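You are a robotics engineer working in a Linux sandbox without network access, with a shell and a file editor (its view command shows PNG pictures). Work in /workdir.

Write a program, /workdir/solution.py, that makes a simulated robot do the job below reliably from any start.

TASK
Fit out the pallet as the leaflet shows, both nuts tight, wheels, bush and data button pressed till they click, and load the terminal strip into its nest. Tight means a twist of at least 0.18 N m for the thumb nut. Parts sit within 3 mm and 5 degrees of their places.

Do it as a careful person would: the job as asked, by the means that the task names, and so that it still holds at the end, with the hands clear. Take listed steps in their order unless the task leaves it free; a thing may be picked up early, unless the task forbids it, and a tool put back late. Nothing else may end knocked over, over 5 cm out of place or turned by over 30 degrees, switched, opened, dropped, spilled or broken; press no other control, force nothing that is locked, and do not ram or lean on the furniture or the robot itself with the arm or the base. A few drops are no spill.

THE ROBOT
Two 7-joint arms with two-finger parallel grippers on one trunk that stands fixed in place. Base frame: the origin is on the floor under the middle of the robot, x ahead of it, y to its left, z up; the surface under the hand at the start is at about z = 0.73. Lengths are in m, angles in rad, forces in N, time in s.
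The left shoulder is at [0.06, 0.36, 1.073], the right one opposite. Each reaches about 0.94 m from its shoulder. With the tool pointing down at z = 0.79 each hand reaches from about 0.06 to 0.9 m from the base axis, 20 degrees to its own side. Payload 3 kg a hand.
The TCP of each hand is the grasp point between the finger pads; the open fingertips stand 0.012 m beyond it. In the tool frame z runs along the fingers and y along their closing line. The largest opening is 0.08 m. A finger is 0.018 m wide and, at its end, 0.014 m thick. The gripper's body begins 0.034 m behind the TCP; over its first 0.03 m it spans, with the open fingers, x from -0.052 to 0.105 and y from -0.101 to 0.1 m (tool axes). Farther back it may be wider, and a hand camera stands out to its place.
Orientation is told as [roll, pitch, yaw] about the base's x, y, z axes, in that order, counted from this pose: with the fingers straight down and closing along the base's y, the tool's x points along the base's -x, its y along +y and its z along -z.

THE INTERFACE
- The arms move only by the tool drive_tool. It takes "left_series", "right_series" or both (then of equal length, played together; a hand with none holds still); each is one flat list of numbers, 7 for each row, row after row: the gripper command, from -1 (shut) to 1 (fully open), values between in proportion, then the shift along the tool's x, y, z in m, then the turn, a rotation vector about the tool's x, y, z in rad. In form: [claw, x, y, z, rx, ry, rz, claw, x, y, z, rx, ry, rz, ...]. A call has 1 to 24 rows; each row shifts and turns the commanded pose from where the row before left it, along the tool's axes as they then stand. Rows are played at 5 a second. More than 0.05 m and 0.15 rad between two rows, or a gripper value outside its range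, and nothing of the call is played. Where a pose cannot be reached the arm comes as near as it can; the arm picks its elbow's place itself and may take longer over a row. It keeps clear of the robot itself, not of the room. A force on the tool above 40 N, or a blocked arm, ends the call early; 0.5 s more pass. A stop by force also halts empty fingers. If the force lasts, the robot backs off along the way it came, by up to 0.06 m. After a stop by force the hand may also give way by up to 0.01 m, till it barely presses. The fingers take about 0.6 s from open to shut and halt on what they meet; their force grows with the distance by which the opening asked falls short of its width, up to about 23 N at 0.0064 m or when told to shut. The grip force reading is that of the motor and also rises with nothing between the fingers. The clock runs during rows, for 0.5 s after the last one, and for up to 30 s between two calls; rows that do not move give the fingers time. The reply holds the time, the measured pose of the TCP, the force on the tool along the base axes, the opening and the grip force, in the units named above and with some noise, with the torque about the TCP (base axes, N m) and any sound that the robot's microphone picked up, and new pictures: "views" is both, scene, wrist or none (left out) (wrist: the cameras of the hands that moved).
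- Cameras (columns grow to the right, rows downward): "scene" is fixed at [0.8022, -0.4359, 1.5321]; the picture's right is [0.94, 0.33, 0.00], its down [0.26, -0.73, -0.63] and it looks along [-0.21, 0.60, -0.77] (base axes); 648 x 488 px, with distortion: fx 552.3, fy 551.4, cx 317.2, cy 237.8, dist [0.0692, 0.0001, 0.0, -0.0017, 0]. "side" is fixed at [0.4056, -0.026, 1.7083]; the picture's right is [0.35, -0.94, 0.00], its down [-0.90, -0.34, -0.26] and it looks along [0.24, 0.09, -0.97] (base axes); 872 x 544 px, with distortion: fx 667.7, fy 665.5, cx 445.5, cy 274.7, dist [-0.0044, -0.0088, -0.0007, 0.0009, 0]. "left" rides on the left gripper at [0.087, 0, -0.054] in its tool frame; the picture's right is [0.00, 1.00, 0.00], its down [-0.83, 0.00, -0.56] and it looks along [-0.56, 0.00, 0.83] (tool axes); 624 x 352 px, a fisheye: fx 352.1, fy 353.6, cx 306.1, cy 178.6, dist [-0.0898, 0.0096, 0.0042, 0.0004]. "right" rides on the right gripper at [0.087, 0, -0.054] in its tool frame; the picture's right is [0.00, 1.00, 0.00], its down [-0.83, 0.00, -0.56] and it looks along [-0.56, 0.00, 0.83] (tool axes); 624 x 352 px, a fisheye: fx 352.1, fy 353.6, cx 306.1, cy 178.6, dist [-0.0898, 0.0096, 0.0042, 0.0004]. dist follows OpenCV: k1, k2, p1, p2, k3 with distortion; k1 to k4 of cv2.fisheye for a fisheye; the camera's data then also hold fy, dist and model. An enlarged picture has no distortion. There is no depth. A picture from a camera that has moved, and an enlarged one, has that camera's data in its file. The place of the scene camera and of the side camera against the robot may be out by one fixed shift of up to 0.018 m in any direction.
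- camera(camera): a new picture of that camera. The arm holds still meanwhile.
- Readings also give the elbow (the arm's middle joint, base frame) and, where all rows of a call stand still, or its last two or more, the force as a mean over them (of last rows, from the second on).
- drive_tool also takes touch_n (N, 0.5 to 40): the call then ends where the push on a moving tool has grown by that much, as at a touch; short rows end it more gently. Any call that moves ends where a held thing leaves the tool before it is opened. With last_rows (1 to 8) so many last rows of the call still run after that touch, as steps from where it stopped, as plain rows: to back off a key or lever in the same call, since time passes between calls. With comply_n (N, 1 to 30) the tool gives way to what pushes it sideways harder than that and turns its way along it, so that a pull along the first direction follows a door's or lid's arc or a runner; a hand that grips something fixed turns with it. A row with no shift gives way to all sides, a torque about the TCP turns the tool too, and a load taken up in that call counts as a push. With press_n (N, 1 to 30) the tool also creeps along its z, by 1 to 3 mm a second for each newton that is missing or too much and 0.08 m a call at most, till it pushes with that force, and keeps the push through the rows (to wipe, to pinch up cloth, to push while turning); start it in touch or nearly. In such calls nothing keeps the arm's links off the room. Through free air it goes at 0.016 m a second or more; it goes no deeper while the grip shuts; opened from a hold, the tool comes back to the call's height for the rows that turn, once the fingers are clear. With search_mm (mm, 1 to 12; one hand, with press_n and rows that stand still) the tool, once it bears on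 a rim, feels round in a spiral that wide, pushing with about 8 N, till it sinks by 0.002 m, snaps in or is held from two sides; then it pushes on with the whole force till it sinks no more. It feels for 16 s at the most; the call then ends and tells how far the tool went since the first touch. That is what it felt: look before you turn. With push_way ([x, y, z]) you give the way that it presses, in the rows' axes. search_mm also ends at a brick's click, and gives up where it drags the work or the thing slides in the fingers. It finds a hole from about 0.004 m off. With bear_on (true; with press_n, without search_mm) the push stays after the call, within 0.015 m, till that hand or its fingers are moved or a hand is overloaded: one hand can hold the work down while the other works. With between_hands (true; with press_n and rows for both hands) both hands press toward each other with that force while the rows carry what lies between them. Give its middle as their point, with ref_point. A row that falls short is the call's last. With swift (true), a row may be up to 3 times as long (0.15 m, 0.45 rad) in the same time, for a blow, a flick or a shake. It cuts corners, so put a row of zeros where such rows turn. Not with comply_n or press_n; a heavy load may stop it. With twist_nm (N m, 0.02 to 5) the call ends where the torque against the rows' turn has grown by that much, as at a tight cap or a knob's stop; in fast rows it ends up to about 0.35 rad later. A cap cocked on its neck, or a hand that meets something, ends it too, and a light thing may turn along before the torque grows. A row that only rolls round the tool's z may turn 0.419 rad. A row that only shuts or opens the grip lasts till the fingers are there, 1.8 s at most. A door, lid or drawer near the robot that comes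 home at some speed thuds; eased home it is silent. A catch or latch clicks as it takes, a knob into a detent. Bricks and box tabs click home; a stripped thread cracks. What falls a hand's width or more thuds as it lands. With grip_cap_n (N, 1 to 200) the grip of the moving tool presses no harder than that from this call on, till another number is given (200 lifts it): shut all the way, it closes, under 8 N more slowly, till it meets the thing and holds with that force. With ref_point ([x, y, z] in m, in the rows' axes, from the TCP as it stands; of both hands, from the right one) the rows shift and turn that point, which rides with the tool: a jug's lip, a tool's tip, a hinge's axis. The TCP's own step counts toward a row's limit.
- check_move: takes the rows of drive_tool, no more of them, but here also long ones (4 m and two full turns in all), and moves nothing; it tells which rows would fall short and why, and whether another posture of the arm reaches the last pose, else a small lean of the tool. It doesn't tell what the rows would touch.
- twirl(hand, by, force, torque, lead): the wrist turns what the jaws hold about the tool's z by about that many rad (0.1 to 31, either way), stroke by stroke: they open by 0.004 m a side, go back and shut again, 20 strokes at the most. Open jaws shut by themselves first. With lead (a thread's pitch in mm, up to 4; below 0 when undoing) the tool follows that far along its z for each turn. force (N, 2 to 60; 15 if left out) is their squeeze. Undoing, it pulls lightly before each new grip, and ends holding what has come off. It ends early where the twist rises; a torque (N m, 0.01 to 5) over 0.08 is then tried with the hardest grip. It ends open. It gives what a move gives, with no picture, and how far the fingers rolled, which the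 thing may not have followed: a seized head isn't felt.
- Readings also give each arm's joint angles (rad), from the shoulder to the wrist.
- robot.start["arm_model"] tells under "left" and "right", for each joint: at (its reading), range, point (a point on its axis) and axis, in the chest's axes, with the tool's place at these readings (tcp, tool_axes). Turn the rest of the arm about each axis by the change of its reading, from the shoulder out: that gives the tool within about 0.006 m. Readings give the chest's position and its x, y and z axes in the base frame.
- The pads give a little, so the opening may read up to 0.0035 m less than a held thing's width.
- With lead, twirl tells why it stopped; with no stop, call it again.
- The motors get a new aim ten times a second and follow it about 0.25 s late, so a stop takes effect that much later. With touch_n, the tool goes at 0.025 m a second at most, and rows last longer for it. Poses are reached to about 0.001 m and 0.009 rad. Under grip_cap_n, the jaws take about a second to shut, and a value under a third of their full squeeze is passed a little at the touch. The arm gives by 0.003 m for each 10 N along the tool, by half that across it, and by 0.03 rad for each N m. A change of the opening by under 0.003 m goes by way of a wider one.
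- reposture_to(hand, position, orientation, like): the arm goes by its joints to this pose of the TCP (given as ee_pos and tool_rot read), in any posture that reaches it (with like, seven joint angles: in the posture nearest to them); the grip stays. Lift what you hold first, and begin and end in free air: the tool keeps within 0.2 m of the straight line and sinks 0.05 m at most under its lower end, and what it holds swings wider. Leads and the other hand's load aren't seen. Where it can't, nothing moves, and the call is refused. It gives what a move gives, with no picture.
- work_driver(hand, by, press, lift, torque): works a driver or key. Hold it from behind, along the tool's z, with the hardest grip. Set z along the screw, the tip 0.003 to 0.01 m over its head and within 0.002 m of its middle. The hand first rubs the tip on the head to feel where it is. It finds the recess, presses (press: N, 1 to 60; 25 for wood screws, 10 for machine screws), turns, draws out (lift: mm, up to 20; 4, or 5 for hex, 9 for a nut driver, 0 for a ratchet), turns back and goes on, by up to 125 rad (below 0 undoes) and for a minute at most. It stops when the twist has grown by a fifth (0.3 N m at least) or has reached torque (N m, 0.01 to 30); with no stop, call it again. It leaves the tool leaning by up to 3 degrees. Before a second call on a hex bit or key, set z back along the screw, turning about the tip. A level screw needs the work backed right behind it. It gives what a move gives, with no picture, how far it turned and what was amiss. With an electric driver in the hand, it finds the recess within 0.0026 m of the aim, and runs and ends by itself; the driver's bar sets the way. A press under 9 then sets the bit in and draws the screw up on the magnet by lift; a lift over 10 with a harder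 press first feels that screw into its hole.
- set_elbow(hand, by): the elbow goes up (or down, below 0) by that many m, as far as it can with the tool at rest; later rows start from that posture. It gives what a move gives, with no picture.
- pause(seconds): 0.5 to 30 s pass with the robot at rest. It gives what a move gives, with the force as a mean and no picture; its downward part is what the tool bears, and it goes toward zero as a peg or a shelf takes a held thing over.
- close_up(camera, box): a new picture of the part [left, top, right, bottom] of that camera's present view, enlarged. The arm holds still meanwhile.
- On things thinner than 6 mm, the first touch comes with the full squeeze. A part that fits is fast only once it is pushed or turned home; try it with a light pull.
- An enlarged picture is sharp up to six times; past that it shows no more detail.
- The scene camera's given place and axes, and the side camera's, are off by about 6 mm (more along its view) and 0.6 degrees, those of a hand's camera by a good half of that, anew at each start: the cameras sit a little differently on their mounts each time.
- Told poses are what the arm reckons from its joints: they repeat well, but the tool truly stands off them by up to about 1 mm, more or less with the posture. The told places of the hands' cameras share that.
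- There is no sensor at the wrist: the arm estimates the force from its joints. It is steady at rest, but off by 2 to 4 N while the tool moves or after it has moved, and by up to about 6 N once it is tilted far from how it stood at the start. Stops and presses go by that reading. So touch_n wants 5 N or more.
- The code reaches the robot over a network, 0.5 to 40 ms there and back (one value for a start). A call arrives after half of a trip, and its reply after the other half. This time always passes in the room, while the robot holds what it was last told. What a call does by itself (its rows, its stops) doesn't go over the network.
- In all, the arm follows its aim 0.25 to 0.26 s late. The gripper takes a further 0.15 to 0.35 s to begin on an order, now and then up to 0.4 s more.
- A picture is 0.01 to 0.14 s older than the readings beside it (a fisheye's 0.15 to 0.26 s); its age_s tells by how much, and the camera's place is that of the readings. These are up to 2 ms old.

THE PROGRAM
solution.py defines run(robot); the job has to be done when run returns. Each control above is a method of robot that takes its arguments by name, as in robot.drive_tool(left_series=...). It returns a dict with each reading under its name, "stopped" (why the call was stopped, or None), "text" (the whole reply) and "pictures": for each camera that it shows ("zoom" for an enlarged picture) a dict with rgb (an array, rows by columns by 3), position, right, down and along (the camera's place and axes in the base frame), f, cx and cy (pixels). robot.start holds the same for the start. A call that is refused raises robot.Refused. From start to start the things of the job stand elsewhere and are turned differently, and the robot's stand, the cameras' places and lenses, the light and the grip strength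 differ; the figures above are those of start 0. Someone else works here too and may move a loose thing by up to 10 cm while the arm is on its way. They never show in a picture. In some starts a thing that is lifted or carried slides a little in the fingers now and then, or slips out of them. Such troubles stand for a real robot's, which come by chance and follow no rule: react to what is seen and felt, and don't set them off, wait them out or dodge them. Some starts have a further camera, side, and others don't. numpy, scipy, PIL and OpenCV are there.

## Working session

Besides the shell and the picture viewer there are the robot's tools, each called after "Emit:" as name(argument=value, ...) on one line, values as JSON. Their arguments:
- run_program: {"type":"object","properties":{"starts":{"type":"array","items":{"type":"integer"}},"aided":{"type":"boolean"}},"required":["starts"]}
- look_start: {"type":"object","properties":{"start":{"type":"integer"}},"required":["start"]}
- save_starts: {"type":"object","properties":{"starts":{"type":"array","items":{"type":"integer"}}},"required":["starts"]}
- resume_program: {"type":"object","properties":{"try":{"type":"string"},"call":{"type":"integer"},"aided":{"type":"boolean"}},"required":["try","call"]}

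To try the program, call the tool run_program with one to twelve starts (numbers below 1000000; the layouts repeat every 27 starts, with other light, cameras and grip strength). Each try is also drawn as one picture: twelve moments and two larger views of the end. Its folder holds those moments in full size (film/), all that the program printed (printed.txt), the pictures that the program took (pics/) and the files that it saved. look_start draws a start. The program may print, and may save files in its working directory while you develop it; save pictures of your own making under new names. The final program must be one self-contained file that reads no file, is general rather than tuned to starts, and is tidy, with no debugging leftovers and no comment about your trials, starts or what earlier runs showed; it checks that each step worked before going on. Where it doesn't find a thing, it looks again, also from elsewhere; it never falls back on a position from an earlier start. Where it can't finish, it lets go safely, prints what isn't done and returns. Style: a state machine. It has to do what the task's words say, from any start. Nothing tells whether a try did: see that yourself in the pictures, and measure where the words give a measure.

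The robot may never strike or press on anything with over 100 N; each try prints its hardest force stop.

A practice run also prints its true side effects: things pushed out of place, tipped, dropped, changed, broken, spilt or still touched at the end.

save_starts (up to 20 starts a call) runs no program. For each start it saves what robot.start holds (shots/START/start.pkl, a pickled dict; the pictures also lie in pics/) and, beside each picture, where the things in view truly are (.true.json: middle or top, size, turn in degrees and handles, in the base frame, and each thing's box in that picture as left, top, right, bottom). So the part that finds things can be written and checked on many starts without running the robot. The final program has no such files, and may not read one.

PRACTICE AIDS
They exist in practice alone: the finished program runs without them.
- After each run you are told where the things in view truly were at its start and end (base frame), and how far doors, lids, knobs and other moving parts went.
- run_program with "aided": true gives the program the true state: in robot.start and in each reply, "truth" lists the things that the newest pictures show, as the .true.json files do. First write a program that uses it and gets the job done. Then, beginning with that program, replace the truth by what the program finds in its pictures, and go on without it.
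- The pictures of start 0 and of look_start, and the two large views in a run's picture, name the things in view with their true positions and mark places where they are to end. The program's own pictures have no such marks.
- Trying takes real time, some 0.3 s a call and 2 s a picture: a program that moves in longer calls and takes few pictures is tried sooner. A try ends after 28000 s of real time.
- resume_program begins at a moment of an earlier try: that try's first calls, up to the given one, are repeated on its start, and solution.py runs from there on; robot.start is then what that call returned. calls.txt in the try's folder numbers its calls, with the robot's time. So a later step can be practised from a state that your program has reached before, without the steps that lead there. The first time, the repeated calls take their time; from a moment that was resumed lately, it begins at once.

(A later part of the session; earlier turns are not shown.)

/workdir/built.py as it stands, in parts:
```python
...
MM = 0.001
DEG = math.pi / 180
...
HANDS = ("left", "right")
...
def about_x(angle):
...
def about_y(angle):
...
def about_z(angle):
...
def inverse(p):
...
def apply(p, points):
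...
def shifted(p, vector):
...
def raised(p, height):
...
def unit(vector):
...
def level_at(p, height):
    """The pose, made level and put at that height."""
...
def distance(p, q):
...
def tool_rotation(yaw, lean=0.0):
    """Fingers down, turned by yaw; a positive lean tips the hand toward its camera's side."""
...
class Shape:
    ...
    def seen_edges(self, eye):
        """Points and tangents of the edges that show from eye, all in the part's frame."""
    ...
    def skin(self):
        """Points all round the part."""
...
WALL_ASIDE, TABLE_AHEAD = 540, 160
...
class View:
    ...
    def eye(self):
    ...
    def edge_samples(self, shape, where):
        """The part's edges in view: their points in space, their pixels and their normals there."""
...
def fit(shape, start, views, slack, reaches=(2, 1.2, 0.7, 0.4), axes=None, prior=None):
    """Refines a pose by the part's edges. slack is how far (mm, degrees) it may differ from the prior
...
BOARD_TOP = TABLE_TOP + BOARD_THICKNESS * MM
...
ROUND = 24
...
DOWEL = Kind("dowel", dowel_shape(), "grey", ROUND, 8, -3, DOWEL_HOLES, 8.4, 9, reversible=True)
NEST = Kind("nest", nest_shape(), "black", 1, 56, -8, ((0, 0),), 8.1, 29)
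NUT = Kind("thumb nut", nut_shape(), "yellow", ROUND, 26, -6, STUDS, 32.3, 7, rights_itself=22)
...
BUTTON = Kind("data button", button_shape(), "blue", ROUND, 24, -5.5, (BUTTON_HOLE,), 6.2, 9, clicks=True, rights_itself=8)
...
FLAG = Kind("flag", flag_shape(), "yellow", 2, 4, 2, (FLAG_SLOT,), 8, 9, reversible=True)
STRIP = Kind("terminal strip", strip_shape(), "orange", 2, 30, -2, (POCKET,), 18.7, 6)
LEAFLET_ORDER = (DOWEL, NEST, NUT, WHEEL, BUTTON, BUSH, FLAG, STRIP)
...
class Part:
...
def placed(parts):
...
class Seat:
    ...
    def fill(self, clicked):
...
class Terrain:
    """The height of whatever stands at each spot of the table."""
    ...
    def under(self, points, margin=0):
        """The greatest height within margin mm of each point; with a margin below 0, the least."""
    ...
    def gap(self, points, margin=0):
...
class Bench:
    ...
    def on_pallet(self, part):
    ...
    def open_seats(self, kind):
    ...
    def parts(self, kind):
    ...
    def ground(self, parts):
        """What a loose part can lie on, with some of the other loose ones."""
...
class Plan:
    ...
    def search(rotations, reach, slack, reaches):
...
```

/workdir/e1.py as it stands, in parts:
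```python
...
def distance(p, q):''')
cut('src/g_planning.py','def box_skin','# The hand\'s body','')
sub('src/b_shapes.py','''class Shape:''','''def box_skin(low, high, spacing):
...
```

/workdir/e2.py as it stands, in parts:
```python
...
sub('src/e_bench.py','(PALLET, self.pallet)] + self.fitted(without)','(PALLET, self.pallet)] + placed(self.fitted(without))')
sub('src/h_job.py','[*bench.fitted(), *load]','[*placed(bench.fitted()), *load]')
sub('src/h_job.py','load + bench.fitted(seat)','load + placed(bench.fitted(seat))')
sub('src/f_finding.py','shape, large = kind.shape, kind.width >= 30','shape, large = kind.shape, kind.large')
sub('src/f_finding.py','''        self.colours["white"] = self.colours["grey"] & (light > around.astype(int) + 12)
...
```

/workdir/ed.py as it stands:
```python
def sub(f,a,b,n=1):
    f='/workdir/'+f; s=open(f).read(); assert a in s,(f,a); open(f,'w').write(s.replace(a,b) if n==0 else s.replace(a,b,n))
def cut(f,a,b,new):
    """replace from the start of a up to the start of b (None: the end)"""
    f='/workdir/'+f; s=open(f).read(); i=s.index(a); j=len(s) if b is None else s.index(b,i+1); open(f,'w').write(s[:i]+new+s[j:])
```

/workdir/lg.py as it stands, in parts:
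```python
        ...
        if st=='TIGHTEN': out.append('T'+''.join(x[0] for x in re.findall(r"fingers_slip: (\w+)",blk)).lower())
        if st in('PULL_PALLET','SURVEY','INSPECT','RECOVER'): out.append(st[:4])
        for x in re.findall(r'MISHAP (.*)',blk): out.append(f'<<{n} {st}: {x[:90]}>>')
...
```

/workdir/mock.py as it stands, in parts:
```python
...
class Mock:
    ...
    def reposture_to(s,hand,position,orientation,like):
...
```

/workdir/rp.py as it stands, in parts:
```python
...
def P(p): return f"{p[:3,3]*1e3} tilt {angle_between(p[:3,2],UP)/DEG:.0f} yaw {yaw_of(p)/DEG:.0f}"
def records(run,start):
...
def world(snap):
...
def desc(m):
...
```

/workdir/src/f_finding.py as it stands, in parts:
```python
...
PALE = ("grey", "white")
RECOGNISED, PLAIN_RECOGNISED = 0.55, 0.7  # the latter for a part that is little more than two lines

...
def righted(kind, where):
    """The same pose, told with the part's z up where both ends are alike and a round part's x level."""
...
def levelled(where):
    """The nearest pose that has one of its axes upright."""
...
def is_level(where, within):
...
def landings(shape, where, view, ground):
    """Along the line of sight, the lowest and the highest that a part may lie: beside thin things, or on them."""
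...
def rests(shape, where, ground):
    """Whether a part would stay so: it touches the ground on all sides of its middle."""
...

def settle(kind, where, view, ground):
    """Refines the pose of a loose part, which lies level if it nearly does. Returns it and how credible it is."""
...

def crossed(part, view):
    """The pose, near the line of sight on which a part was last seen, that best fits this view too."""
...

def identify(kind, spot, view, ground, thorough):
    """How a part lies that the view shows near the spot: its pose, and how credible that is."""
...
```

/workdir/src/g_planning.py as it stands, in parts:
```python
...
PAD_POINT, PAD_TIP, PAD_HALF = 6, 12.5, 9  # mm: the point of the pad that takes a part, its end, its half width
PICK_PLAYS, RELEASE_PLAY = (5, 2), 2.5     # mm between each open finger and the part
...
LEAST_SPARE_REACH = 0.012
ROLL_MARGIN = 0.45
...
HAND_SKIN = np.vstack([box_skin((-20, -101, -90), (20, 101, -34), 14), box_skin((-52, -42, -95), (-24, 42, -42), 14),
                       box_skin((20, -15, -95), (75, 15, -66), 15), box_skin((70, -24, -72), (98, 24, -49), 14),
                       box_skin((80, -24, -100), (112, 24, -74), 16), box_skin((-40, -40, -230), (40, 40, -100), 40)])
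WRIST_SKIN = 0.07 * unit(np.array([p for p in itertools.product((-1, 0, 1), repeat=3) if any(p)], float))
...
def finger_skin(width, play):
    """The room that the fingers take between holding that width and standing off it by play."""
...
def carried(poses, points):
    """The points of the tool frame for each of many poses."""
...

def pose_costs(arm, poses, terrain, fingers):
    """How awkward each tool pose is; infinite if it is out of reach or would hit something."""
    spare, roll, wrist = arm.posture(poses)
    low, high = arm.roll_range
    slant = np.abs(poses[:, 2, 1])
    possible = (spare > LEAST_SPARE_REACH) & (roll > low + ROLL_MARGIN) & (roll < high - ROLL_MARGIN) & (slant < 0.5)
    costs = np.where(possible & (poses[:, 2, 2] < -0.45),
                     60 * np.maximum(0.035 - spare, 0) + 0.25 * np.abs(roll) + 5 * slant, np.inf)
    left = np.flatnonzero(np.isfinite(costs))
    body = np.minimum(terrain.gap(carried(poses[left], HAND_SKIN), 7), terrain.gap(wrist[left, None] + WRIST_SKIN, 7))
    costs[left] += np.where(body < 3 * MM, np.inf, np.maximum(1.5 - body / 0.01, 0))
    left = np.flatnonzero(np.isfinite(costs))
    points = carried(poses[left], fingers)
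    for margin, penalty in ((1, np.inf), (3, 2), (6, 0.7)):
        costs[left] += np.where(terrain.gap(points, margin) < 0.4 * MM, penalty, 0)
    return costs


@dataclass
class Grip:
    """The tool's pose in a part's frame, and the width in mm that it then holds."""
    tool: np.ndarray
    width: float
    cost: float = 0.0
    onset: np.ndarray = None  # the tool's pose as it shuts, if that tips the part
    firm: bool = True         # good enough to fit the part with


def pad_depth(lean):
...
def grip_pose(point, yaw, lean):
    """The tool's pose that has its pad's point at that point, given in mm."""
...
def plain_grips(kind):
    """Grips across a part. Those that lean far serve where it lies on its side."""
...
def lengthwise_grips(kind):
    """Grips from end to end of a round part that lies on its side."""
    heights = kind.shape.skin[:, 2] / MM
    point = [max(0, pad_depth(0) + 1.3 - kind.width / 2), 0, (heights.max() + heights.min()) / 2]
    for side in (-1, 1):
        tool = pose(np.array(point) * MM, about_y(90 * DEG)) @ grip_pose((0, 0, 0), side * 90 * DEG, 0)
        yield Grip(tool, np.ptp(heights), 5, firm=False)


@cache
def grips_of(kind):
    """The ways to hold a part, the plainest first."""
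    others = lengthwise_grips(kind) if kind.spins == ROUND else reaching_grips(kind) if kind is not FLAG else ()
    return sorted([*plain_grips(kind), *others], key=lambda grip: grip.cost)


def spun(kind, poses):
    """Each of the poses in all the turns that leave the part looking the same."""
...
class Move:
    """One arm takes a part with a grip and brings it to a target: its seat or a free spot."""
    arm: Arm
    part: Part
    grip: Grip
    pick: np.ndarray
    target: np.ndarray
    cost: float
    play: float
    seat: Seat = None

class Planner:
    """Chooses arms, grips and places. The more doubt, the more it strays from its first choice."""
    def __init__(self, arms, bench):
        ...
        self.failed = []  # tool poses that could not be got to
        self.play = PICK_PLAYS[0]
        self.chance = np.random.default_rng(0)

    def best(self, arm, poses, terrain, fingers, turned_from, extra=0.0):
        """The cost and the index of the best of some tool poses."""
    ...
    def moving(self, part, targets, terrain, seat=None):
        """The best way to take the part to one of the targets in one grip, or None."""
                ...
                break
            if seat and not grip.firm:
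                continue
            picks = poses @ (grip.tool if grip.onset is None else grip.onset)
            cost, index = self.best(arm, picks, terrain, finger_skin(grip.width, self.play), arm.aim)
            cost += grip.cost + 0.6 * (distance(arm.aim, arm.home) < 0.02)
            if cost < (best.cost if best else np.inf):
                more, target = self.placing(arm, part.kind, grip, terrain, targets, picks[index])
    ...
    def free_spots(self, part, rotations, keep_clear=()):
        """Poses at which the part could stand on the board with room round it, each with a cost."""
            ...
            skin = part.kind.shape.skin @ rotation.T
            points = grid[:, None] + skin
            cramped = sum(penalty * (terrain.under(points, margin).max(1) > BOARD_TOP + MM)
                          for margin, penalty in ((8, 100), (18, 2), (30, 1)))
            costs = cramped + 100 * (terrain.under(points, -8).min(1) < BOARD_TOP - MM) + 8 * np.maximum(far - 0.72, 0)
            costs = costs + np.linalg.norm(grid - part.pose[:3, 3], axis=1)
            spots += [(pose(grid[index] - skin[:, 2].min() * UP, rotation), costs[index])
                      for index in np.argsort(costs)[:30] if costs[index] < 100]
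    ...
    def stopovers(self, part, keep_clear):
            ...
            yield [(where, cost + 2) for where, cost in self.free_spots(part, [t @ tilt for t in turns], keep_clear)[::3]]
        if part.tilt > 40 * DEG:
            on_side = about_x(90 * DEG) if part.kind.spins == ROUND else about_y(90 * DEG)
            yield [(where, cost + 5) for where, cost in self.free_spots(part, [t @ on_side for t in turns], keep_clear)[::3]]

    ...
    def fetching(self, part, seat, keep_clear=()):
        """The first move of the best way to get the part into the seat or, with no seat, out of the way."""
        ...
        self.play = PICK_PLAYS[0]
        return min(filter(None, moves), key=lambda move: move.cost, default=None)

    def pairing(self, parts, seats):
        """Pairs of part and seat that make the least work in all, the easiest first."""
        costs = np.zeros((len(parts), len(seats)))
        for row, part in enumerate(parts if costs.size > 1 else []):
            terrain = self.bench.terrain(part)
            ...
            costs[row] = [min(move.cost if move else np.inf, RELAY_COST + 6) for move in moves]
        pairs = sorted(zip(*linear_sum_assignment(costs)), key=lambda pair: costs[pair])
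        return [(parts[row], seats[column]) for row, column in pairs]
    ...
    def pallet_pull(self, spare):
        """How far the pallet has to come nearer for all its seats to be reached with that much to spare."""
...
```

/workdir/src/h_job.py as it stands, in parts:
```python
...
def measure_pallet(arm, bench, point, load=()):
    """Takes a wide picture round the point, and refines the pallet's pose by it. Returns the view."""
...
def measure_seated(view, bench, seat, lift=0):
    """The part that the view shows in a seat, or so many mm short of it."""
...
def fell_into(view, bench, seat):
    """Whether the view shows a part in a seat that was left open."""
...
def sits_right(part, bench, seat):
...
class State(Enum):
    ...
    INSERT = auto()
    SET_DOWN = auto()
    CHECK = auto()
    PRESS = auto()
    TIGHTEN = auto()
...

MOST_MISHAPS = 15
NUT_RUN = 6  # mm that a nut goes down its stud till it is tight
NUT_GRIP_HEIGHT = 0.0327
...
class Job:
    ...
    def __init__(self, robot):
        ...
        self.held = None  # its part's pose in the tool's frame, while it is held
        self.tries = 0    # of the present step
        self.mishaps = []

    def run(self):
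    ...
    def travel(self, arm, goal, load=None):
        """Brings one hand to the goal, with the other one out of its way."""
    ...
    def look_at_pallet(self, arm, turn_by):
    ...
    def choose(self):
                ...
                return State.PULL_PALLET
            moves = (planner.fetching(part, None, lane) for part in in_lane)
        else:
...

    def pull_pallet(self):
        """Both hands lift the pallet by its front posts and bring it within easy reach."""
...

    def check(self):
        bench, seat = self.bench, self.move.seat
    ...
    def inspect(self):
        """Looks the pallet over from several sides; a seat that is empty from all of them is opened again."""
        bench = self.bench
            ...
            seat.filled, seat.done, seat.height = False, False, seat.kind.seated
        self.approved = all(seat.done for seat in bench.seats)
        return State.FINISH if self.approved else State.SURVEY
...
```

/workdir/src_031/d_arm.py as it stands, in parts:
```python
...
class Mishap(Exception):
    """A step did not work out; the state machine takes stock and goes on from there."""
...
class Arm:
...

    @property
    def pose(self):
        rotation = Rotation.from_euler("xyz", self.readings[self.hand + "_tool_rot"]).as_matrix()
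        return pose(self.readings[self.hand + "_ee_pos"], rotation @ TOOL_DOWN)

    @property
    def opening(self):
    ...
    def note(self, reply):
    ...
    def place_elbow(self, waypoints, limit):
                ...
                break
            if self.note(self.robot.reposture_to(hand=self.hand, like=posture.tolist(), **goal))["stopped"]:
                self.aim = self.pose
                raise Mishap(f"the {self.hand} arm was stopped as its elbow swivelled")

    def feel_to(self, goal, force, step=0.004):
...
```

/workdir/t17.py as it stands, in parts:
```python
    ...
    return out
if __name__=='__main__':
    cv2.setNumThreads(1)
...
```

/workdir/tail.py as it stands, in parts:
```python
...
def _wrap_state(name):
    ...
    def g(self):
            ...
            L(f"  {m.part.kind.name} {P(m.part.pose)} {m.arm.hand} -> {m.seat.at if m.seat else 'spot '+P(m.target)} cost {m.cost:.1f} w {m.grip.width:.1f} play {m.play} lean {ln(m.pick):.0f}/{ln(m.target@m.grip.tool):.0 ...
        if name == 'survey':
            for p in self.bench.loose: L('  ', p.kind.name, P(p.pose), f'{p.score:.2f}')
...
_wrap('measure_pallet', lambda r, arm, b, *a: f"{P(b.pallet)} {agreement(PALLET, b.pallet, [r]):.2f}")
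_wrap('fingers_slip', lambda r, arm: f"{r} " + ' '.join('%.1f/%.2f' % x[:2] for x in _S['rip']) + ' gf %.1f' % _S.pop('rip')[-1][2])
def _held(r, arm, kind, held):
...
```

View /workdir/v/m.png

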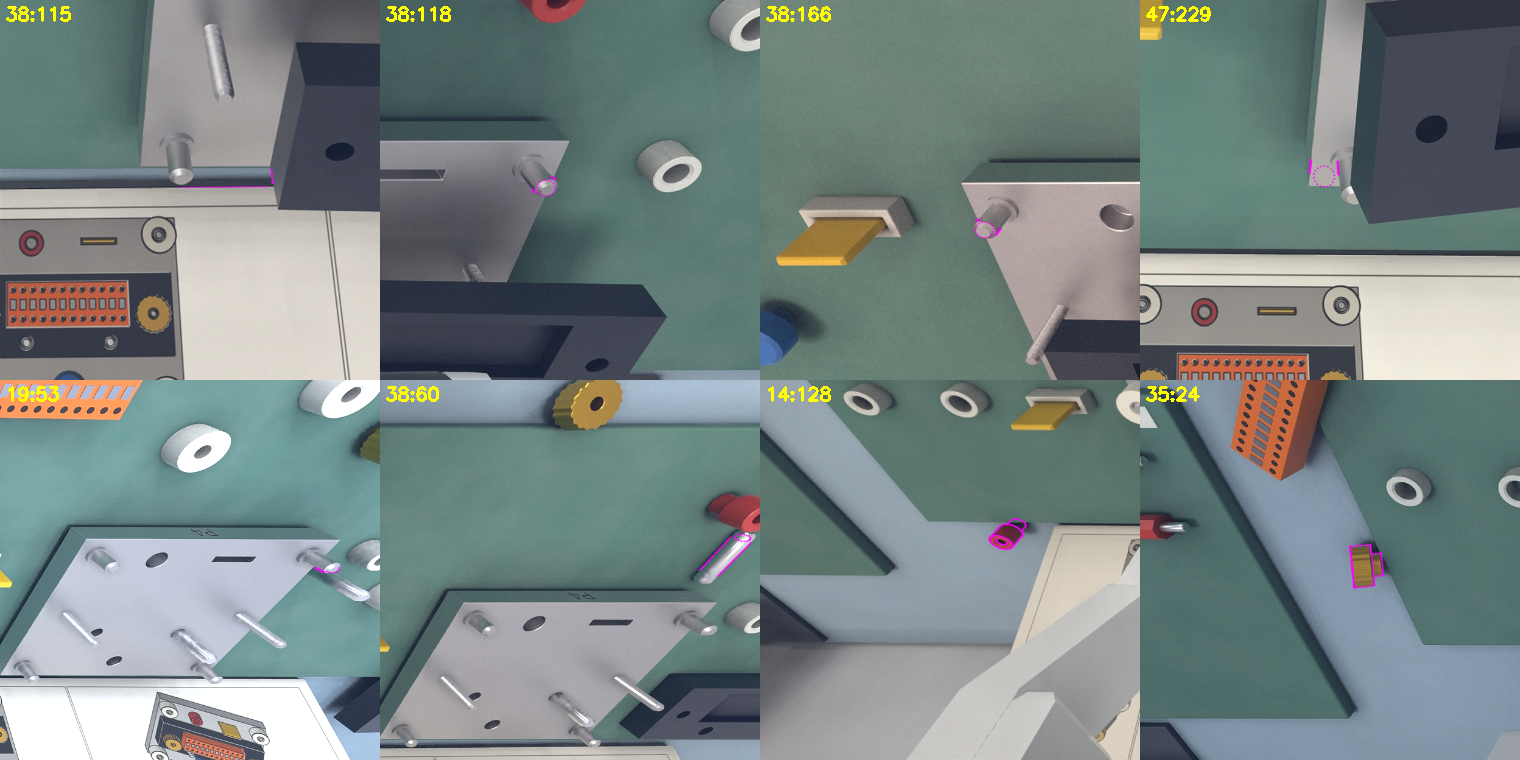

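```bash
cd /workdir && cat > e3.py <<'E'
from ed import *
cut('src/f_finding.py','def settle','def crossed','''def credible(kind, where, score, view, ground):
    """The agreement, less for a pose that is mostly hidden, would not stay, or puts a part's telling side out of sight."""
    shape = kind.shape
    shown = len(view.edge_samples(shape, where)[0]) / len(shape.seen_edges(apply(inverse(where), view.eye))[0])
    score *= shown if kind is DOWEL else min(2 * shown, 1)
    return score - 0.25 * (not rests(shape, where, ground)) - 0.15 * (kind.large and where[2, 2] < -0.5)


def settle(kind, where, view, ground):
    """Refines the pose of a loose part, which lies level if it nearly does. Returns it and how credible it is."""
    def refined(start, slack, tilt):
        low, high = landings(kind.shape, start, view, ground)
        prior = low if start[2, 3] < low[2, 3] else high if start[2, 3] > high[2, 3] else start
        slack += distance(low, high) / MM / 3
        slacks = (max(slack, 3), max(slack, 3), slack, tilt, tilt, 10)
        found, score = fit(kind.shape, start if tilt > 1 else prior, [view], slacks, (1.5, 1, 0.6, 0.4), prior=prior)
        return found, credible(kind, found, score, view, ground)

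    where, score = refined(where, 1.5, 10)
    on_flat = np.ptp(ground.under(apply(where, kind.shape.skin), 2)) < 2 * MM
    if is_level(where, 25 if on_flat else 10):
        level, level_score = refined(levelled(where), 0.4, 0.1)
        if level_score > score - (0.12 if on_flat else 0.05):
            where, score = level, level_score
    return righted(kind, where), score


''')
sub('src/f_finding.py','0.55, 0.7  #','0.55, 0.65  #')
# ---- planner
cut('src/g_planning.py','def pose_costs','@dataclass\nclass Grip','''def pose_costs(arm, poses, terrain, fingers):
    """How awkward each tool pose is; infinite if it is out of reach or would hit something."""
    slant = np.abs(poses[:, 2, 1])
    costs = np.where((slant < 0.5) & (poses[:, 2, 2] < -0.45), 5 * slant, np.inf)
    left = np.flatnonzero(np.isfinite(costs))
    spare, roll, wrist = arm.posture(poses[left])
    low, high = arm.roll_range
    possible = (spare > LEAST_SPARE_REACH) & (roll > low + ROLL_MARGIN) & (roll < high - ROLL_MARGIN)
    costs[left] += np.where(possible, 60 * np.maximum(0.035 - spare, 0) + 0.25 * np.abs(roll), np.inf)
    left, wrist = left[possible], wrist[possible]
    body = np.minimum(terrain.gap(carried(poses[left], HAND_SKIN), 7), terrain.gap(wrist[:, None] + WRIST_SKIN, 7))
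    costs[left] += np.where(body < 3 * MM, np.inf, np.maximum(1.5 - body / 0.01, 0))
    left = np.flatnonzero(np.isfinite(costs))
    points = carried(poses[left], fingers)
    for margin, penalty in ((1, np.inf), (3, 2), (6, 0.7)):
        costs[left] += np.where(terrain.gap(points, margin) < 0.4 * MM, penalty, 0)
    return costs


def crowding(points, terrain):
    """How short of room a part would be with its points at each of many places; 100 or more off the bare board."""
    near = sum(penalty * (terrain.under(points, margin).max(-1) > BOARD_TOP + MM) for margin, penalty in ((8, 100), (18, 2), (30, 1)))
    return near + 100 * (terrain.under(points, -8).min(-1) < BOARD_TOP - MM)


''')
cut('src/g_planning.py','@cache\ndef grips_of','def spun','''def overturned_grips(kind):
    """Grips from any side, also shallow or off the middle, for a part that has fallen badly."""
    if kind.spins == ROUND:
        sides, offsets = [(np.eye(3), kind.width, 0)], ((0, 0), (0, 4), (-5, 2), (5, 2))
    else:
        thickness = np.ptp(kind.shape.skin[:, 2]).round(3) / MM
        sides = [(about_y(side * 90 * DEG), thickness, kind.width / 2 - 9) for side in (-1, 1)]
        sides, offsets = sides + [(np.eye(3), kind.width, 0)] * (kind is STRIP), ((0, 0), (0, 4))
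    for (rotation, width, rise), lean, (along, back) in itertools.product(sides, range(-165, 181, 15), offsets):
        if not rise or abs(lean) <= (30 if kind is NEST else 60):
            for yaw in (90, -90) if kind.spins == 1 else (90,):
                tool = grip_pose((0, 0, rise), yaw * DEG, lean * DEG) @ pose(np.array([along, 0, -back]) * MM)
                yield Grip(pose(rotation=rotation) @ tool, width, 8 + (abs(along) + back) / 3, firm=False)


@cache
def grips_of(kind):
    """The ways to hold a part, the plainest first."""
    grips = list(plain_grips(kind))
    if kind is not FLAG:
        grips += [*(lengthwise_grips if kind.spins == ROUND else reaching_grips)(kind), *overturned_grips(kind)]
    return sorted(grips, key=lambda grip: grip.cost)


''')
sub('src/g_planning.py','''class Planner:''','''@dataclass
class Drag:
    """One arm bears on a part with its shut fingertips, from that pose, and shifts them sideways."""
    arm: Arm
    start: np.ndarray
    shift: np.ndarray
    cost: float


class Planner:''')
sub('src/g_planning.py','''            if seat and not grip.firm:
                continue
            picks = poses @ (grip.tool if grip.onset is None else grip.onset)
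''','''            picks = poses @ (grip.tool if grip.onset is None else grip.onset)
            if seat and not grip.firm or picks[:, 2, 2].min() > -0.45:
                continue
''')
sub('src/g_planning.py','''            points = grid[:, None] + skin
            cramped = sum(penalty * (terrain.under(points, margin).max(1) > BOARD_TOP + MM)
                          for margin, penalty in ((8, 100), (18, 2), (30, 1)))
            costs = cramped + 100 * (terrain.under(points, -8).min(1) < BOARD_TOP - MM) + 8 * np.maximum(far - 0.72, 0)
            costs = costs + np.linalg.norm(grid - part.pose[:3, 3], axis=1)
''','''            costs = crowding(grid[:, None] + skin, terrain) + 8 * np.maximum(far - 0.72, 0)
            costs += np.linalg.norm(grid - part.pose[:3, 3], axis=1)
''')
sub('src/g_planning.py','''        if part.tilt > 40 * DEG:
            on_side = about_x(90 * DEG) if part.kind.spins == ROUND else about_y(90 * DEG)
''','''        if part.tilt > 40 * DEG and part.kind is not NEST:
            on_side = about_y(90 * DEG) if part.kind is FLAG else about_x(90 * DEG)
''')
sub('src/g_planning.py','''    def pairing(self''','''    def freeing(self, part):
        """For a part that has no way to its seat: a move to a place with more room, else a drag, else None."""
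        terrain, level = self.bench.terrain(part), levelled(part.pose)
        if crowding(apply(part.pose, part.kind.shape.skin), terrain) > 1:
            spots = self.free_spots(part, [about_z(yaw * DEG) @ level[:3, :3] for yaw in range(0, 360, 45)])
            for self.play in PICK_PLAYS:
                if move := self.moving(part, spots[::2], terrain):
                    return move
        return min(self.drags(part, terrain), key=lambda drag: drag.cost, default=None)

    def drags(self, part, terrain):
        """Ways to slide a part off what it leans on, or to topple one that stands on edge onto its foot."""
        kind, points = part.kind, apply(part.pose, part.kind.shape.cloud)
        own, middle, sunk = Terrain(placed([part])), points.mean(0), min(terrain.gap(points, -1), 0)
        for heading, length in itertools.product(range(0, 360, 15), (0.025, 0.045, 0.065)):
            way = about_z(heading * DEG)[:, 0]
            path, footward = points + np.outer(np.arange(length, 0, -4 * MM), way)[:, None], -way @ part.pose[:3, 2]
            on_edge = abs(part.pose[2, 2]) < 0.5
            if terrain.gap(path, -1).min() < sunk - 2 * MM or on_edge and (abs(footward) if kind.reversible else footward) < 0.7:
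                continue
            spot = middle + way * 0.75 * ((points - middle) @ way).max() * (not is_level(part.pose, 15))
            spot[2] = points[np.linalg.norm((points - spot)[:, :2], axis=1) < 12 * MM, 2].max(initial=0) + PAD_TIP * MM
            starts = np.array([pose(spot, tool_rotation(yaw * DEG)) for yaw in range(0, 360, 30)])
            ends = starts + pose(length * way, np.zeros((3, 3))) * [[1], [1], [1], [0]]
            end = apply(inverse(self.bench.board), path[0].mean(0))
            cost = 30 * length + sum(2 * (terrain.under(path[0], margin).max() > BOARD_TOP + MM) for margin in (0, 3, 8, 18))
            cost += np.mean(terrain.under(path[0]) > BOARD_TOP + MM) * 20 + 50 * (end[0] < (20 - TABLE_AHEAD) * MM)
            for arm in self.arms:
                extra = pose_costs(arm, ends, terrain, finger_skin(0, 0))
                extra[own.gap(carried(starts, HAND_SKIN), 5) < 3 * MM] = np.inf
                more, index = self.best(arm, starts, terrain, finger_skin(0, 0), arm.aim, extra / 2)
                if np.isfinite(more):
                    yield Drag(arm, starts[index], length * way, cost + more / 2)

    def pairing(self''')
sub('src/g_planning.py','''            ends = starts + pose(length * way, np.zeros((3, 3))) * [[1], [1], [1], [0]]
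''','''            ends = pose(length * way) @ starts
''')
sub('src/g_planning.py','''        """Pairs of part and seat that make the least work in all, the easiest first."""''','''        """Pairs of part and seat that make the least work in all: first a part in the way, then the easiest."""''')
sub('src/g_planning.py','key=lambda pair: costs[pair])','key=lambda pair: costs[pair] - 50 * self.bench.on_pallet(parts[pair[0]]))')
sub('src/g_planning.py','''        self.play = PICK_PLAYS[0]
        return min(filter''','''        return min(filter''')
sub('src/g_planning.py','''        costs = np.zeros((len(parts), len(seats)))
''','''        costs, self.play = np.zeros((len(parts), len(seats))), PICK_PLAYS[0]
''')
# ---- job
sub('src/h_job.py','''    SET_DOWN = auto()
''','''    SET_DOWN = auto()
    DRAG = auto()
''')
sub('src/h_job.py','MOST_MISHAPS = 15\n','MOST_MISHAPS, MOST_CHOICES = 15, 100\n')
sub('src/h_job.py','''        self.tries = 0    # of the present step
''','''        self.tries = 0    # of the present step
        self.choices = 0  # of a move, so far
''')
cut('src/h_job.py','''            moves = (planner.fetching(part, None, lane)''','''    def pull_pallet''','''            moves = (planner.fetching(part, None, lane) or planner.freeing(part) for part in in_lane)
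        else:
            pairs = planner.pairing(bench.parts(seat.kind), bench.open_seats(seat.kind))
            moves = (planner.fetching(part, seat) or planner.freeing(part) for part, seat in pairs)
        move = next(filter(None, moves), None)
        if move is None:
            raise Mishap(f"there is no way to go on with the {seat.kind.name}")
        self.move = move
        self.choices += 1
        if self.choices > MOST_CHOICES:
            return State.FINISH
        return State.DRAG if isinstance(move, Drag) else State.APPROACH

''')
sub('src/g_planning.py','''    arm: Arm
    start: np.ndarray
    shift: np.ndarray
    cost: float
''','''    arm: Arm
    part: Part
    start: np.ndarray
    shift: np.ndarray
    cost: float
    seat = None
''')
sub('src/g_planning.py','yield Drag(arm, starts','yield Drag(arm, part, starts')
sub('src/h_job.py','''    def check(self):''','''    def drag(self):
        """Slides a part that no grip gets at, bit by bit, and stops where it catches on something."""
        arm, start, shift = self.move.arm, self.move.start, self.move.shift
        arm.set_opening(0)
        self.travel(arm, raised(start, 0.02))
        self.planner.failed.append(start)
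        if not arm.push_down(start[2, 3] - 6 * MM, 6):
            raise Mishap(f"the fingertips did not meet the {self.move.part.kind.name}")
        count = math.ceil(np.linalg.norm(shift) / (7 * MM))
        for _ in range(count):
            arm.play(arm.rows_to(shifted(arm.aim, shift / count), 2.5 * MM), press_n=7)
            if abs(arm.force @ unit(shift)) > 14:
                break
        arm.move(raised(arm.aim, 0.02), raised(arm.aim, 0.06), step=0.012, settle=2)
        return State.INSPECT

    def check(self):''')
sub('src/d_arm.py','''    @property
    def joints(self):''','''    @property
    def force(self):
        return np.array(self.readings[self.hand + "_wrist_force"])

    @property
    def joints(self):''')
sub('src/d_arm.py','''            if self.note(self.robot.reposture_to(hand=self.hand, like=posture.tolist(), **goal))["stopped"]:
                self.aim = self.pose
                raise Mishap(f"the {self.hand} arm was stopped as its elbow swivelled")
''','''            try:
                stop = self.note(self.robot.reposture_to(hand=self.hand, like=posture.tolist(), **goal))["stopped"]
            except self.robot.Refused:
                break
            if stop:
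                self.aim = self.pose
                raise Mishap(f"the {self.hand} arm was {stop}")
''')
cut('src/h_job.py','''        """Looks the pallet over from''','''        self.approved = all(''','''        """Looks the pallet over from several sides: the seat last worked on or, at the end, every seat.
        One that is empty from all sides is opened again, and an open one that its part has fallen into is filled."""
        bench = self.bench
        finished = all(seat.done for seat in bench.seats)
        last = self.move and self.move.seat
        doubtful = [seat for seat in bench.seats if seat.filled and (finished or seat is last or not seat.done)]
        for arm, turn_by in itertools.product(self.arms, (0, -1, 1)):
            view = measure_pallet(arm, bench, self.look_at_pallet(arm, turn_by))
            doubtful = [seat for seat in doubtful if not sits_right(measure_seated(view, bench, seat), bench, seat)]
            if not doubtful:
                break
        for seat in bench.open_seats(self.move and self.move.part.kind):
            if fell_into(view, bench, seat):
                seat.fill(clicked=False)
        for seat in doubtful:
            seat.filled, seat.done, seat.height = False, False, seat.kind.seated
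''')
sub('tail.py',"""        if name == 'survey':""","""        if name == 'choose' and r is State.DRAG: L(f"  DRAG {m.part.kind.name} {P(m.part.pose)} {m.arm.hand} from {P(m.start)} by {m.shift*1e3} cost {m.cost:.1f}")
        if name == 'survey':""")
sub('tail.py',"_wrap('fingers_slip'","_wrap('stray_spots', lambda r, *a: ' '.join(str(p[:2,3]*1e3) for p in r))\n_wrap('fingers_slip'")
sub('lg.py',"'INSPECT','RECOVER')","'INSPECT','RECOVER','DRAG')")
E
python e3.py; cat > t20.py <<'E'
from rp import *
def chain(arms,b,part,seat,n=5):
    pl=Planner(arms,b); out=[]; t=time.time()
    for a in arms: a.aim=a.home
    for _ in range(n):
        m=pl.fetching(part,seat); f=''
        if not m: m=pl.freeing(part); f='FREE '
        if not m: out.append('FAIL'); break
        if isinstance(m,Drag): out.append(f'DRAG {m.arm.hand} {P(m.start)} by {m.shift*1e3} c{m.cost:.1f}'); break
        out.append(f+desc(m))
        if m.seat: break
        part.pose=righted(part.kind,levelled(m.target))
    return f'{time.time()-t:.0f}s '+' | '.join(out)
if __name__=='__main__':
  for s,kind,where in ((17,NEST,pose((.6662,.0111,.7653),about_y(-47.7*DEG))),(38,NEST,pose((.7476,.0439,.7936),about_x(3*DEG))),(47,NEST,None),(26,NUT,None),(50,BUTTON,None),
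      (14,BUTTON,pose((.730,-.003,.7677+.0055),about_x(math.pi))),(27,STRIP,pose((.746,-.045,.797),about_z(-39*DEG)))):
    R=[r for r in records('031',s) if r[0]=='identify']; arms,b=world(R[-1][1]); b.board=level_at(b.board,BOARD_TOP)
    for x in b.seats: x.filled=x.filled or LEAFLET_ORDER.index(x.kind)<LEAFLET_ORDER.index(kind)
    b.loose=[p for p in b.loose if b.open_seats(p.kind)]
    if where is not None: b.loose=[p for p in b.loose if p.kind is not kind]+[Part(kind,where)]
    part=b.parts(kind)[0]; print(s,kind.name,P(part.pose),'rests',rests(kind.shape,part.pose,b.ground([])),chain(arms,b,part,b.open_seats(kind)[0]))
E
python t20.py
```

```text
17 nest [666.2  11.1 765.3] tilt 48 yaw 0 rests True 1s DRAG left [634.6  19.6 766.8] tilt 180 yaw 180 by [-43.5  11.6   0. ] c1.5
38 nest [747.6  43.9 793.6] tilt 3 yaw 0 rests True 0s L->seat c2.0 w56 lean 3/0
47 nest [759.2   9.8 782.4] tilt 13 yaw -1 rests True 0s L->seat c3.9 w56 lean 13/0
26 thumb nut [637.8 102.9 746.2] tilt 180 yaw 0 rests True 1s DRAG left [637.8 102.9 768.7] tilt 180 yaw 180 by [ 0. 25.  0.] c0.8
50 data button [ 643.6 -257.4  742. ] tilt 90 yaw -102 rests True 0s L->[695.1 234.3 754.1] tilt 0 yaw 180 c19.8 w24 lean 50/40 | L->seat c3.8 w24 lean 20/20
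14 data button [730.   -3.  773.2] tilt 180 yaw 0 rests True 3s FREE R->[615.  -75.2 745.5] tilt 180 yaw -90 c13.0 w24 lean 0/0 | DRAG right [615.  -75.2 771.8] tilt 180 yaw 180 by [ 12.5 -21.7   0. ] c0.8
27 terminal strip [746. -45. 797.] tilt 0 yaw -39 rests True 0s R->seat c1.8 w30 lean 0/0
```

```bash
cd /workdir && cat > e4.py <<'E'
from ed import *
sub('src/g_planning.py','''    if kind.spins == ROUND:
        sides, offsets = [(np.eye(3), kind.width, 0)], ((0, 0), (0, 4), (-5, 2), (5, 2))
    else:
        thickness = np.ptp(kind.shape.skin[:, 2]).round(3) / MM
        sides = [(about_y(side * 90 * DEG), thickness, kind.width / 2 - 9) for side in (-1, 1)]
        sides, offsets = sides + [(np.eye(3), kind.width, 0)] * (kind is STRIP), ((0, 0), (0, 4))
    for (rotation, width, rise), lean, (along, back) in itertools.product(sides, range(-165, 181, 15), offsets):
        if not rise or abs(lean) <= (30 if kind is NEST else 60):
            for yaw in (90, -90) if kind.spins == 1 else (90,):
                tool = grip_pose((0, 0, rise), yaw * DEG, lean * DEG) @ pose(np.array([along, 0, -back]) * MM)
                yield Grip(pose(rotation=rotation) @ tool, width, 8 + (abs(along) + back) / 3, firm=False)
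''','''    heights = kind.shape.skin[:, 2] / MM
    if not kind.reversible and kind is not NEST:
        upside_down = pose((0, 0, (heights.max() + kind.floor) * MM), about_y(math.pi))
        yield from (Grip(upside_down @ grip.tool, grip.width, grip.cost + 1, firm=False) for grip in plain_grips(kind))
    if kind.spins == ROUND:
        for lean, (along, back) in itertools.product(range(0, 360, 15), ((0, 0), (0, 4), (-5, 2), (5, 2))):
            tool = grip_pose((0, 0, 0), 90 * DEG, lean * DEG) @ pose(np.array([along, 0, -back]) * MM)
            yield Grip(tool, kind.width, 8 + (abs(along) + back) / 3, firm=False)
    else:
        leans = range(-30, 31, 15) if kind is NEST else range(-50, 51, 5)
        for side, yaw, lean in itertools.product((-90, 90), (-90, 90), leans):
            tool = grip_pose((0, 0, kind.width / 2 - 9), yaw * DEG, lean * DEG)
            yield Grip(pose(rotation=about_y(side * DEG)) @ tool, np.ptp(heights), 6 + abs(lean) / 12, firm=False)
''')
sub('src/g_planning.py','''"""Grips from any side, also shallow or off the middle, for a part that has fallen badly."""''','''"""Grips for a part that has fallen badly: upside down, askew or on edge."""''')
sub('src/g_planning.py','''                    return move
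        return min(self.drags''','''                    return move
        elif abs(level[2, 2]) > 0.5:
            return None
        return min(self.drags''')
E
python e4.py; python t20.py; cat > t21.py <<'E'
"""planner on random resting poses near the pallet"""
from t20 import *
import t11
from multiprocessing import Pool
def one(seed):
    rng=np.random.default_rng(seed); lay=int(rng.integers(27)); arms,b0,c,y0=t11.setup(lay)
    snap=dict(readings={},corr={h:np.eye(4) for h in HANDS},mount={a.hand:a.mount for a in arms},board=b0.board,pallet=b0.pallet,leaflet=b0.leaflet,loose=[(p.kind.name,p.pose,1) for p in b0.loose],seats=[(False,False,s.height) for s in b0.seats])
    arms,b=world(snap); pl=Planner(arms,b)
    if pl.pallet_pull(.016): b.pallet=shifted(b.pallet,[-pl.pallet_pull(.024),0,0]); b.loose=[p for p in b.loose if not b.on_pallet(p)]
    i=int(rng.integers(len(b.seats))); seat=b.seats[i]; kind=seat.kind
    for x in b.seats[:i]: x.filled=True; x.height-=6*(x.kind is NUT)
    b.loose=[p for p in b.loose if LEAFLET_ORDER.index(p.kind)>LEAFLET_ORDER.index(kind)]; G=b.ground(b.loose); C=kind.shape.cloud
    for _ in range(4000):
        r=rng.random(); tilt=0 if r<.04 else 90 if r<.07 else 180 if r<.085 and kind is not NEST else rng.uniform(0,180 if not kind.large else 90)
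        R=about_z(rng.uniform(0,6.28))@(about_y(tilt*DEG) if kind.spins!=ROUND else about_x(tilt*DEG))
        if kind.large and r>.085: R=about_z(rng.normal()*.3+(rng.random()<.3)*1.57)@about_x(rng.normal()*.15)@about_y(rng.choice([-1,1])*tilt*DEG)
        w=pose(b.pallet[:3,3]+[rng.uniform(-.13,.08),rng.uniform(-.15,.15),.1],R); w=raised(w,-G.gap(apply(w,C)))
        pts=apply(w,C); gaps=pts[:,2]-G.under(pts,1); T=pts[gaps<.8*MM]-pts.mean(0); S=np.array([about_z(a*DEG)[0] for a in range(0,360,20)])
        if (T@S.T).max(0).min()>(.0005 if r>.085 else -.001) and w[2,3]<.81: break
    else: return None
    part=Part(kind,righted(kind,w)); b.loose.append(part); d=(inverse(b.pallet)@w)[:3,3]*1e3; t=part.tilt/DEG
    return f"{seed} L{lay} {kind.name[-6:]} at {d.round()} t{t:.0f}: "+chain(arms,b,part,seat,6)
if __name__=='__main__':
    cv2.setNumThreads(1)
    with Pool(2) as p: O=[o for o in p.map(one,range(int(sys.argv[1]),int(sys.argv[2])),1) if o]
    import re,collections
    st=collections.Counter((o.split()[2],'FAIL' if 'FAIL' in o else 'DRAG' if 'DRAG' in o else 'ok' if 'seat' in o else 'LOOP') for o in O); print(sorted(st.items()))
    for o in O:
        if 'seat' not in o or int(re.search(r': (\d+)s',o)[1])>15: print(re.sub(r'\[[^\]]*\] tilt (\d+) yaw -?\d+',r't\1',o)[:200])
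E
export OMP_NUM_THREADS=1 OPENBLAS_NUM_THREADS=1; time timeout 570 python t21.py 0 200
```

```text
17 nest [666.2  11.1 765.3] tilt 48 yaw 0 rests True 1s DRAG left [634.6  19.6 766.8] tilt 180 yaw 180 by [-43.5  11.6   0. ] c1.5
38 nest [747.6  43.9 793.6] tilt 3 yaw 0 rests True 0s L->seat c2.0 w56 lean 3/0
47 nest [759.2   9.8 782.4] tilt 13 yaw -1 rests True 0s L->seat c3.9 w56 lean 13/0
26 thumb nut [637.8 102.9 746.2] tilt 180 yaw 0 rests True 2s R->[592.3 131.3 752.7] tilt 90 yaw -90 c35.0 w26 lean 35/55 | L->[635.1  -8.4 751.9] tilt 22 yaw 180 c18.5 w26 lean 30/38 | L->seat c0.8 w26 lean 0/0
50 data button [ 643.6 -257.4  742. ] tilt 90 yaw -102 rests True 0s L->[695.1 234.3 754.1] tilt 0 yaw 180 c19.8 w24 lean 50/40 | L->seat c3.8 w24 lean 20/20
14 data button [730.   -3.  773.2] tilt 180 yaw 0 rests True 2s R->[ 615.5 -243.2  752. ] tilt 90 yaw -0 c36.0 w24 lean 40/50 | R->[ 594.2 -131.3  754.1] tilt 0 yaw -30 c15.9 w24 lean 50/40 | L->seat c2.7 w24 lean 10/10
27 terminal strip [746. -45. 797.] tilt 0 yaw -39 rests True 0s R->seat c1.8 w30 lean 0/0
[(('bush', 'FAIL'), 1), (('bush', 'ok'), 20), (('button', 'DRAG'), 2), (('button', 'FAIL'), 1), (('button', 'ok'), 12), (('dowel', 'DRAG'), 1), (('dowel', 'FAIL'), 1), (('dowel', 'LOOP'), 2), (('dowel', 'ok'), 23), (('flag', 'DRAG'), 3), (('flag', 'FAIL'), 2), (('flag', 'LOOP'), 1), (('flag', 'ok'), 11), (('mb', 'DRAG'), 3), (('mb', 'ok'), 21), (('nest', 'DRAG'), 10), (('nest', 'FAIL'), 1), (('nest', 'ok'), 1), (('strip', 'DRAG'), 3), (('strip', 'ok'), 19), (('wheel', 'DRAG'), 5), (('wheel', 'FAIL'), 1), (('wheel', 'ok'), 56)]
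9 L11 flag at [ 44. 145. -15.] t90: 10s L->t90 c66.2 w26 lean 0/0 | L->t90 c65.9 w26 lean 10/10 | L->t90 c65.9 w26 lean 10/10 | L->t90 c65.9 w26 lean 10/10 | L->t90 c65.9 w26 lean 10/10 | L->t90 c65.9
13 L24 flag at [ 77. -64.   0.] t0: 1s FAIL
23 L0 button at [  34. -100.  -11.] t179: 2s DRAG right t180 by [ 22. -13.   0.] c1.1
24 L10 mb nut at [-51. -97.  -4.] t90: 2s DRAG right t180 by [-32. -32.   0.] c1.4
25 L13 nest at [ -79. -129.   21.] t82: 1s FREE L->t90 c8.7 w16 lean 11/0 | DRAG right t180 by [-22. -13.   0.] c2.8
28 L17 flag at [ 29. 132. -15.] t90: 1s DRAG left t180 by [ 6. 24.  0.] c1.0
32 L23 nest at [ -2. 121.  23.] t90: 1s FREE L->t90 c8.2 w16 lean 0/0 | DRAG left t180 by [ 13. -22.   0.] c0.8
36 L10 nest at [-72. -30.  29.] t69: 1s FREE L->t90 c10.6 w16 lean 22/0 | DRAG left t180 by [ 13. -22.   0.] c2.8
47 L2 button at [ -2. -20.  23.] t100: 2s FAIL
54 L8 nest at [53. -8. 28.] t90: 1s FREE L->t90 c11.2 w16 lean 15/15 | DRAG right t180 by [ 22. -13.   0.] c0.8
57 L1 wheel at [ 24. -73.  29.] t90: 2s DRAG right t180 by [-12. -43.   0.] c5.9
67 L21 wheel at [ -4. -21.  24.] t87: 1s FAIL
74 L5 flag at [73. 83.  0.] t0: 1s FAIL
75 L17 nest at [-58.  24.  28.] t90: 1s FREE L->t90 c7.8 w16 lean 0/0 | DRAG left t180 by [ 6. 24.  0.] c0.8
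85 L19 dowel at [-115.  -85.  -13.] t90: 9s R->t90 c36.4 w36 lean 0/0 | R->t90 c48.0 w36 lean 0/0 | R->t90 c48.0 w36 lean 0/0 | R->t90 c48.0 w36 lean 0/0 | R->t90 c48.0 w36 lean 0/0 | R->t90 c48.0 w36
88 L13 nest at [-83. -36.  12.] t87: 1s FREE R->t90 c8.2 w16 lean 3/0 | DRAG right t180 by [-22. -13.   0.] c2.8
102 L11 nest at [ -10. -112.   24.] t66: 1s FREE R->t90 c15.9 w16 lean 46/30 | DRAG right t180 by [ 22. -13.   0.] c4.8
103 L14 mb nut at [ -65. -116.   -4.] t79: 2s DRAG right t180 by [18. 18.  0.] c4.8
108 L0 flag at [-31. -36.  18.] t77: 1s DRAG right t180 by [-65.   0.   0.] c4.0
111 L12 dowel at [  31. -117.  -13.] t89: 1s DRAG right t180 by [24. -6.  0.] c1.3
121 L7 wheel at [ 37. -91.  -4.] t90: 1s DRAG right t180 by [-13. -22.   0.] c1.9
131 L12 wheel at [ 35. 100. -12.] t0: 1s DRAG left t180 by [ 6. 24.  0.] c1.5
146 L23 bush at [  60. -102.   -7.] t76: 2s FAIL
151 L19 wheel at [ -6. -23.  16.] t0: 1s DRAG left t180 by [ 0. 25.  0.] c28.8
152 L18 nest at [  31. -114.   17.] t49: 1s FAIL
153 L18  strip at [-21.   2.  32.] t51: 1s DRAG right t180 by [ -0. -25.   0.] c28.8
157 L1 mb nut at [51. 48. 10.] t0: 1s DRAG left t180 by [  6. -24.   0.] c27.4
158 L11  strip at [ -54. -143.    2.] t55: 1s DRAG right t180 by [-39. -23.   0.] c1.4
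162 L14 dowel at [-125.  -93.  -13.] t90: 12s R->t90 c45.8 w36 lean 0/0 | R->t90 c45.7 w36 lean 0/0 | R->t90 c45.7 w36 lean 0/0 | R->t90 c45.7 w36 lean 0/0 | R->t90 c45.7 w36 lean 0/0 | R->t90 c45.7 w
172 L9 nest at [-99.  20.  13.] t57: 1s DRAG left t180 by [  6. -24.   0.] c9.9
174 L9 flag at [-97.  99. -15.] t90: 1s DRAG left t180 by [-25.   0.   0.] c0.8
175 L20 wheel at [-45. -20.  13.] t86: 1s DRAG right t180 by [-56. -33.   0.] c2.0
178 L15 button at [-82.  56.  -5.] t85: 2s DRAG left t180 by [-18.  18.   0.] c0.8
182 L21 nest at [-1. 23. 46.] t89: 1s FREE L->t90 c10.4 w16 lean 9/0 | DRAG left t180 by [-24.   6.   0.] c0.8
183 L26  strip at [-85. -70.   2.] t48: 2s DRAG left t180 by [-32.  32.   0.] c1.4
184 L9 dowel at [  79. -130.  -13.] t90: 1s FAIL
185 L7 nest at [13. 11. 29.] t76: 1s FREE L->t90 c9.6 w16 lean 14/0 | DRAG left t180 by [ 6. 24.  0.] c0.8
real	1m33.794s
user	2m58.368s
sys	0m4.990s
```

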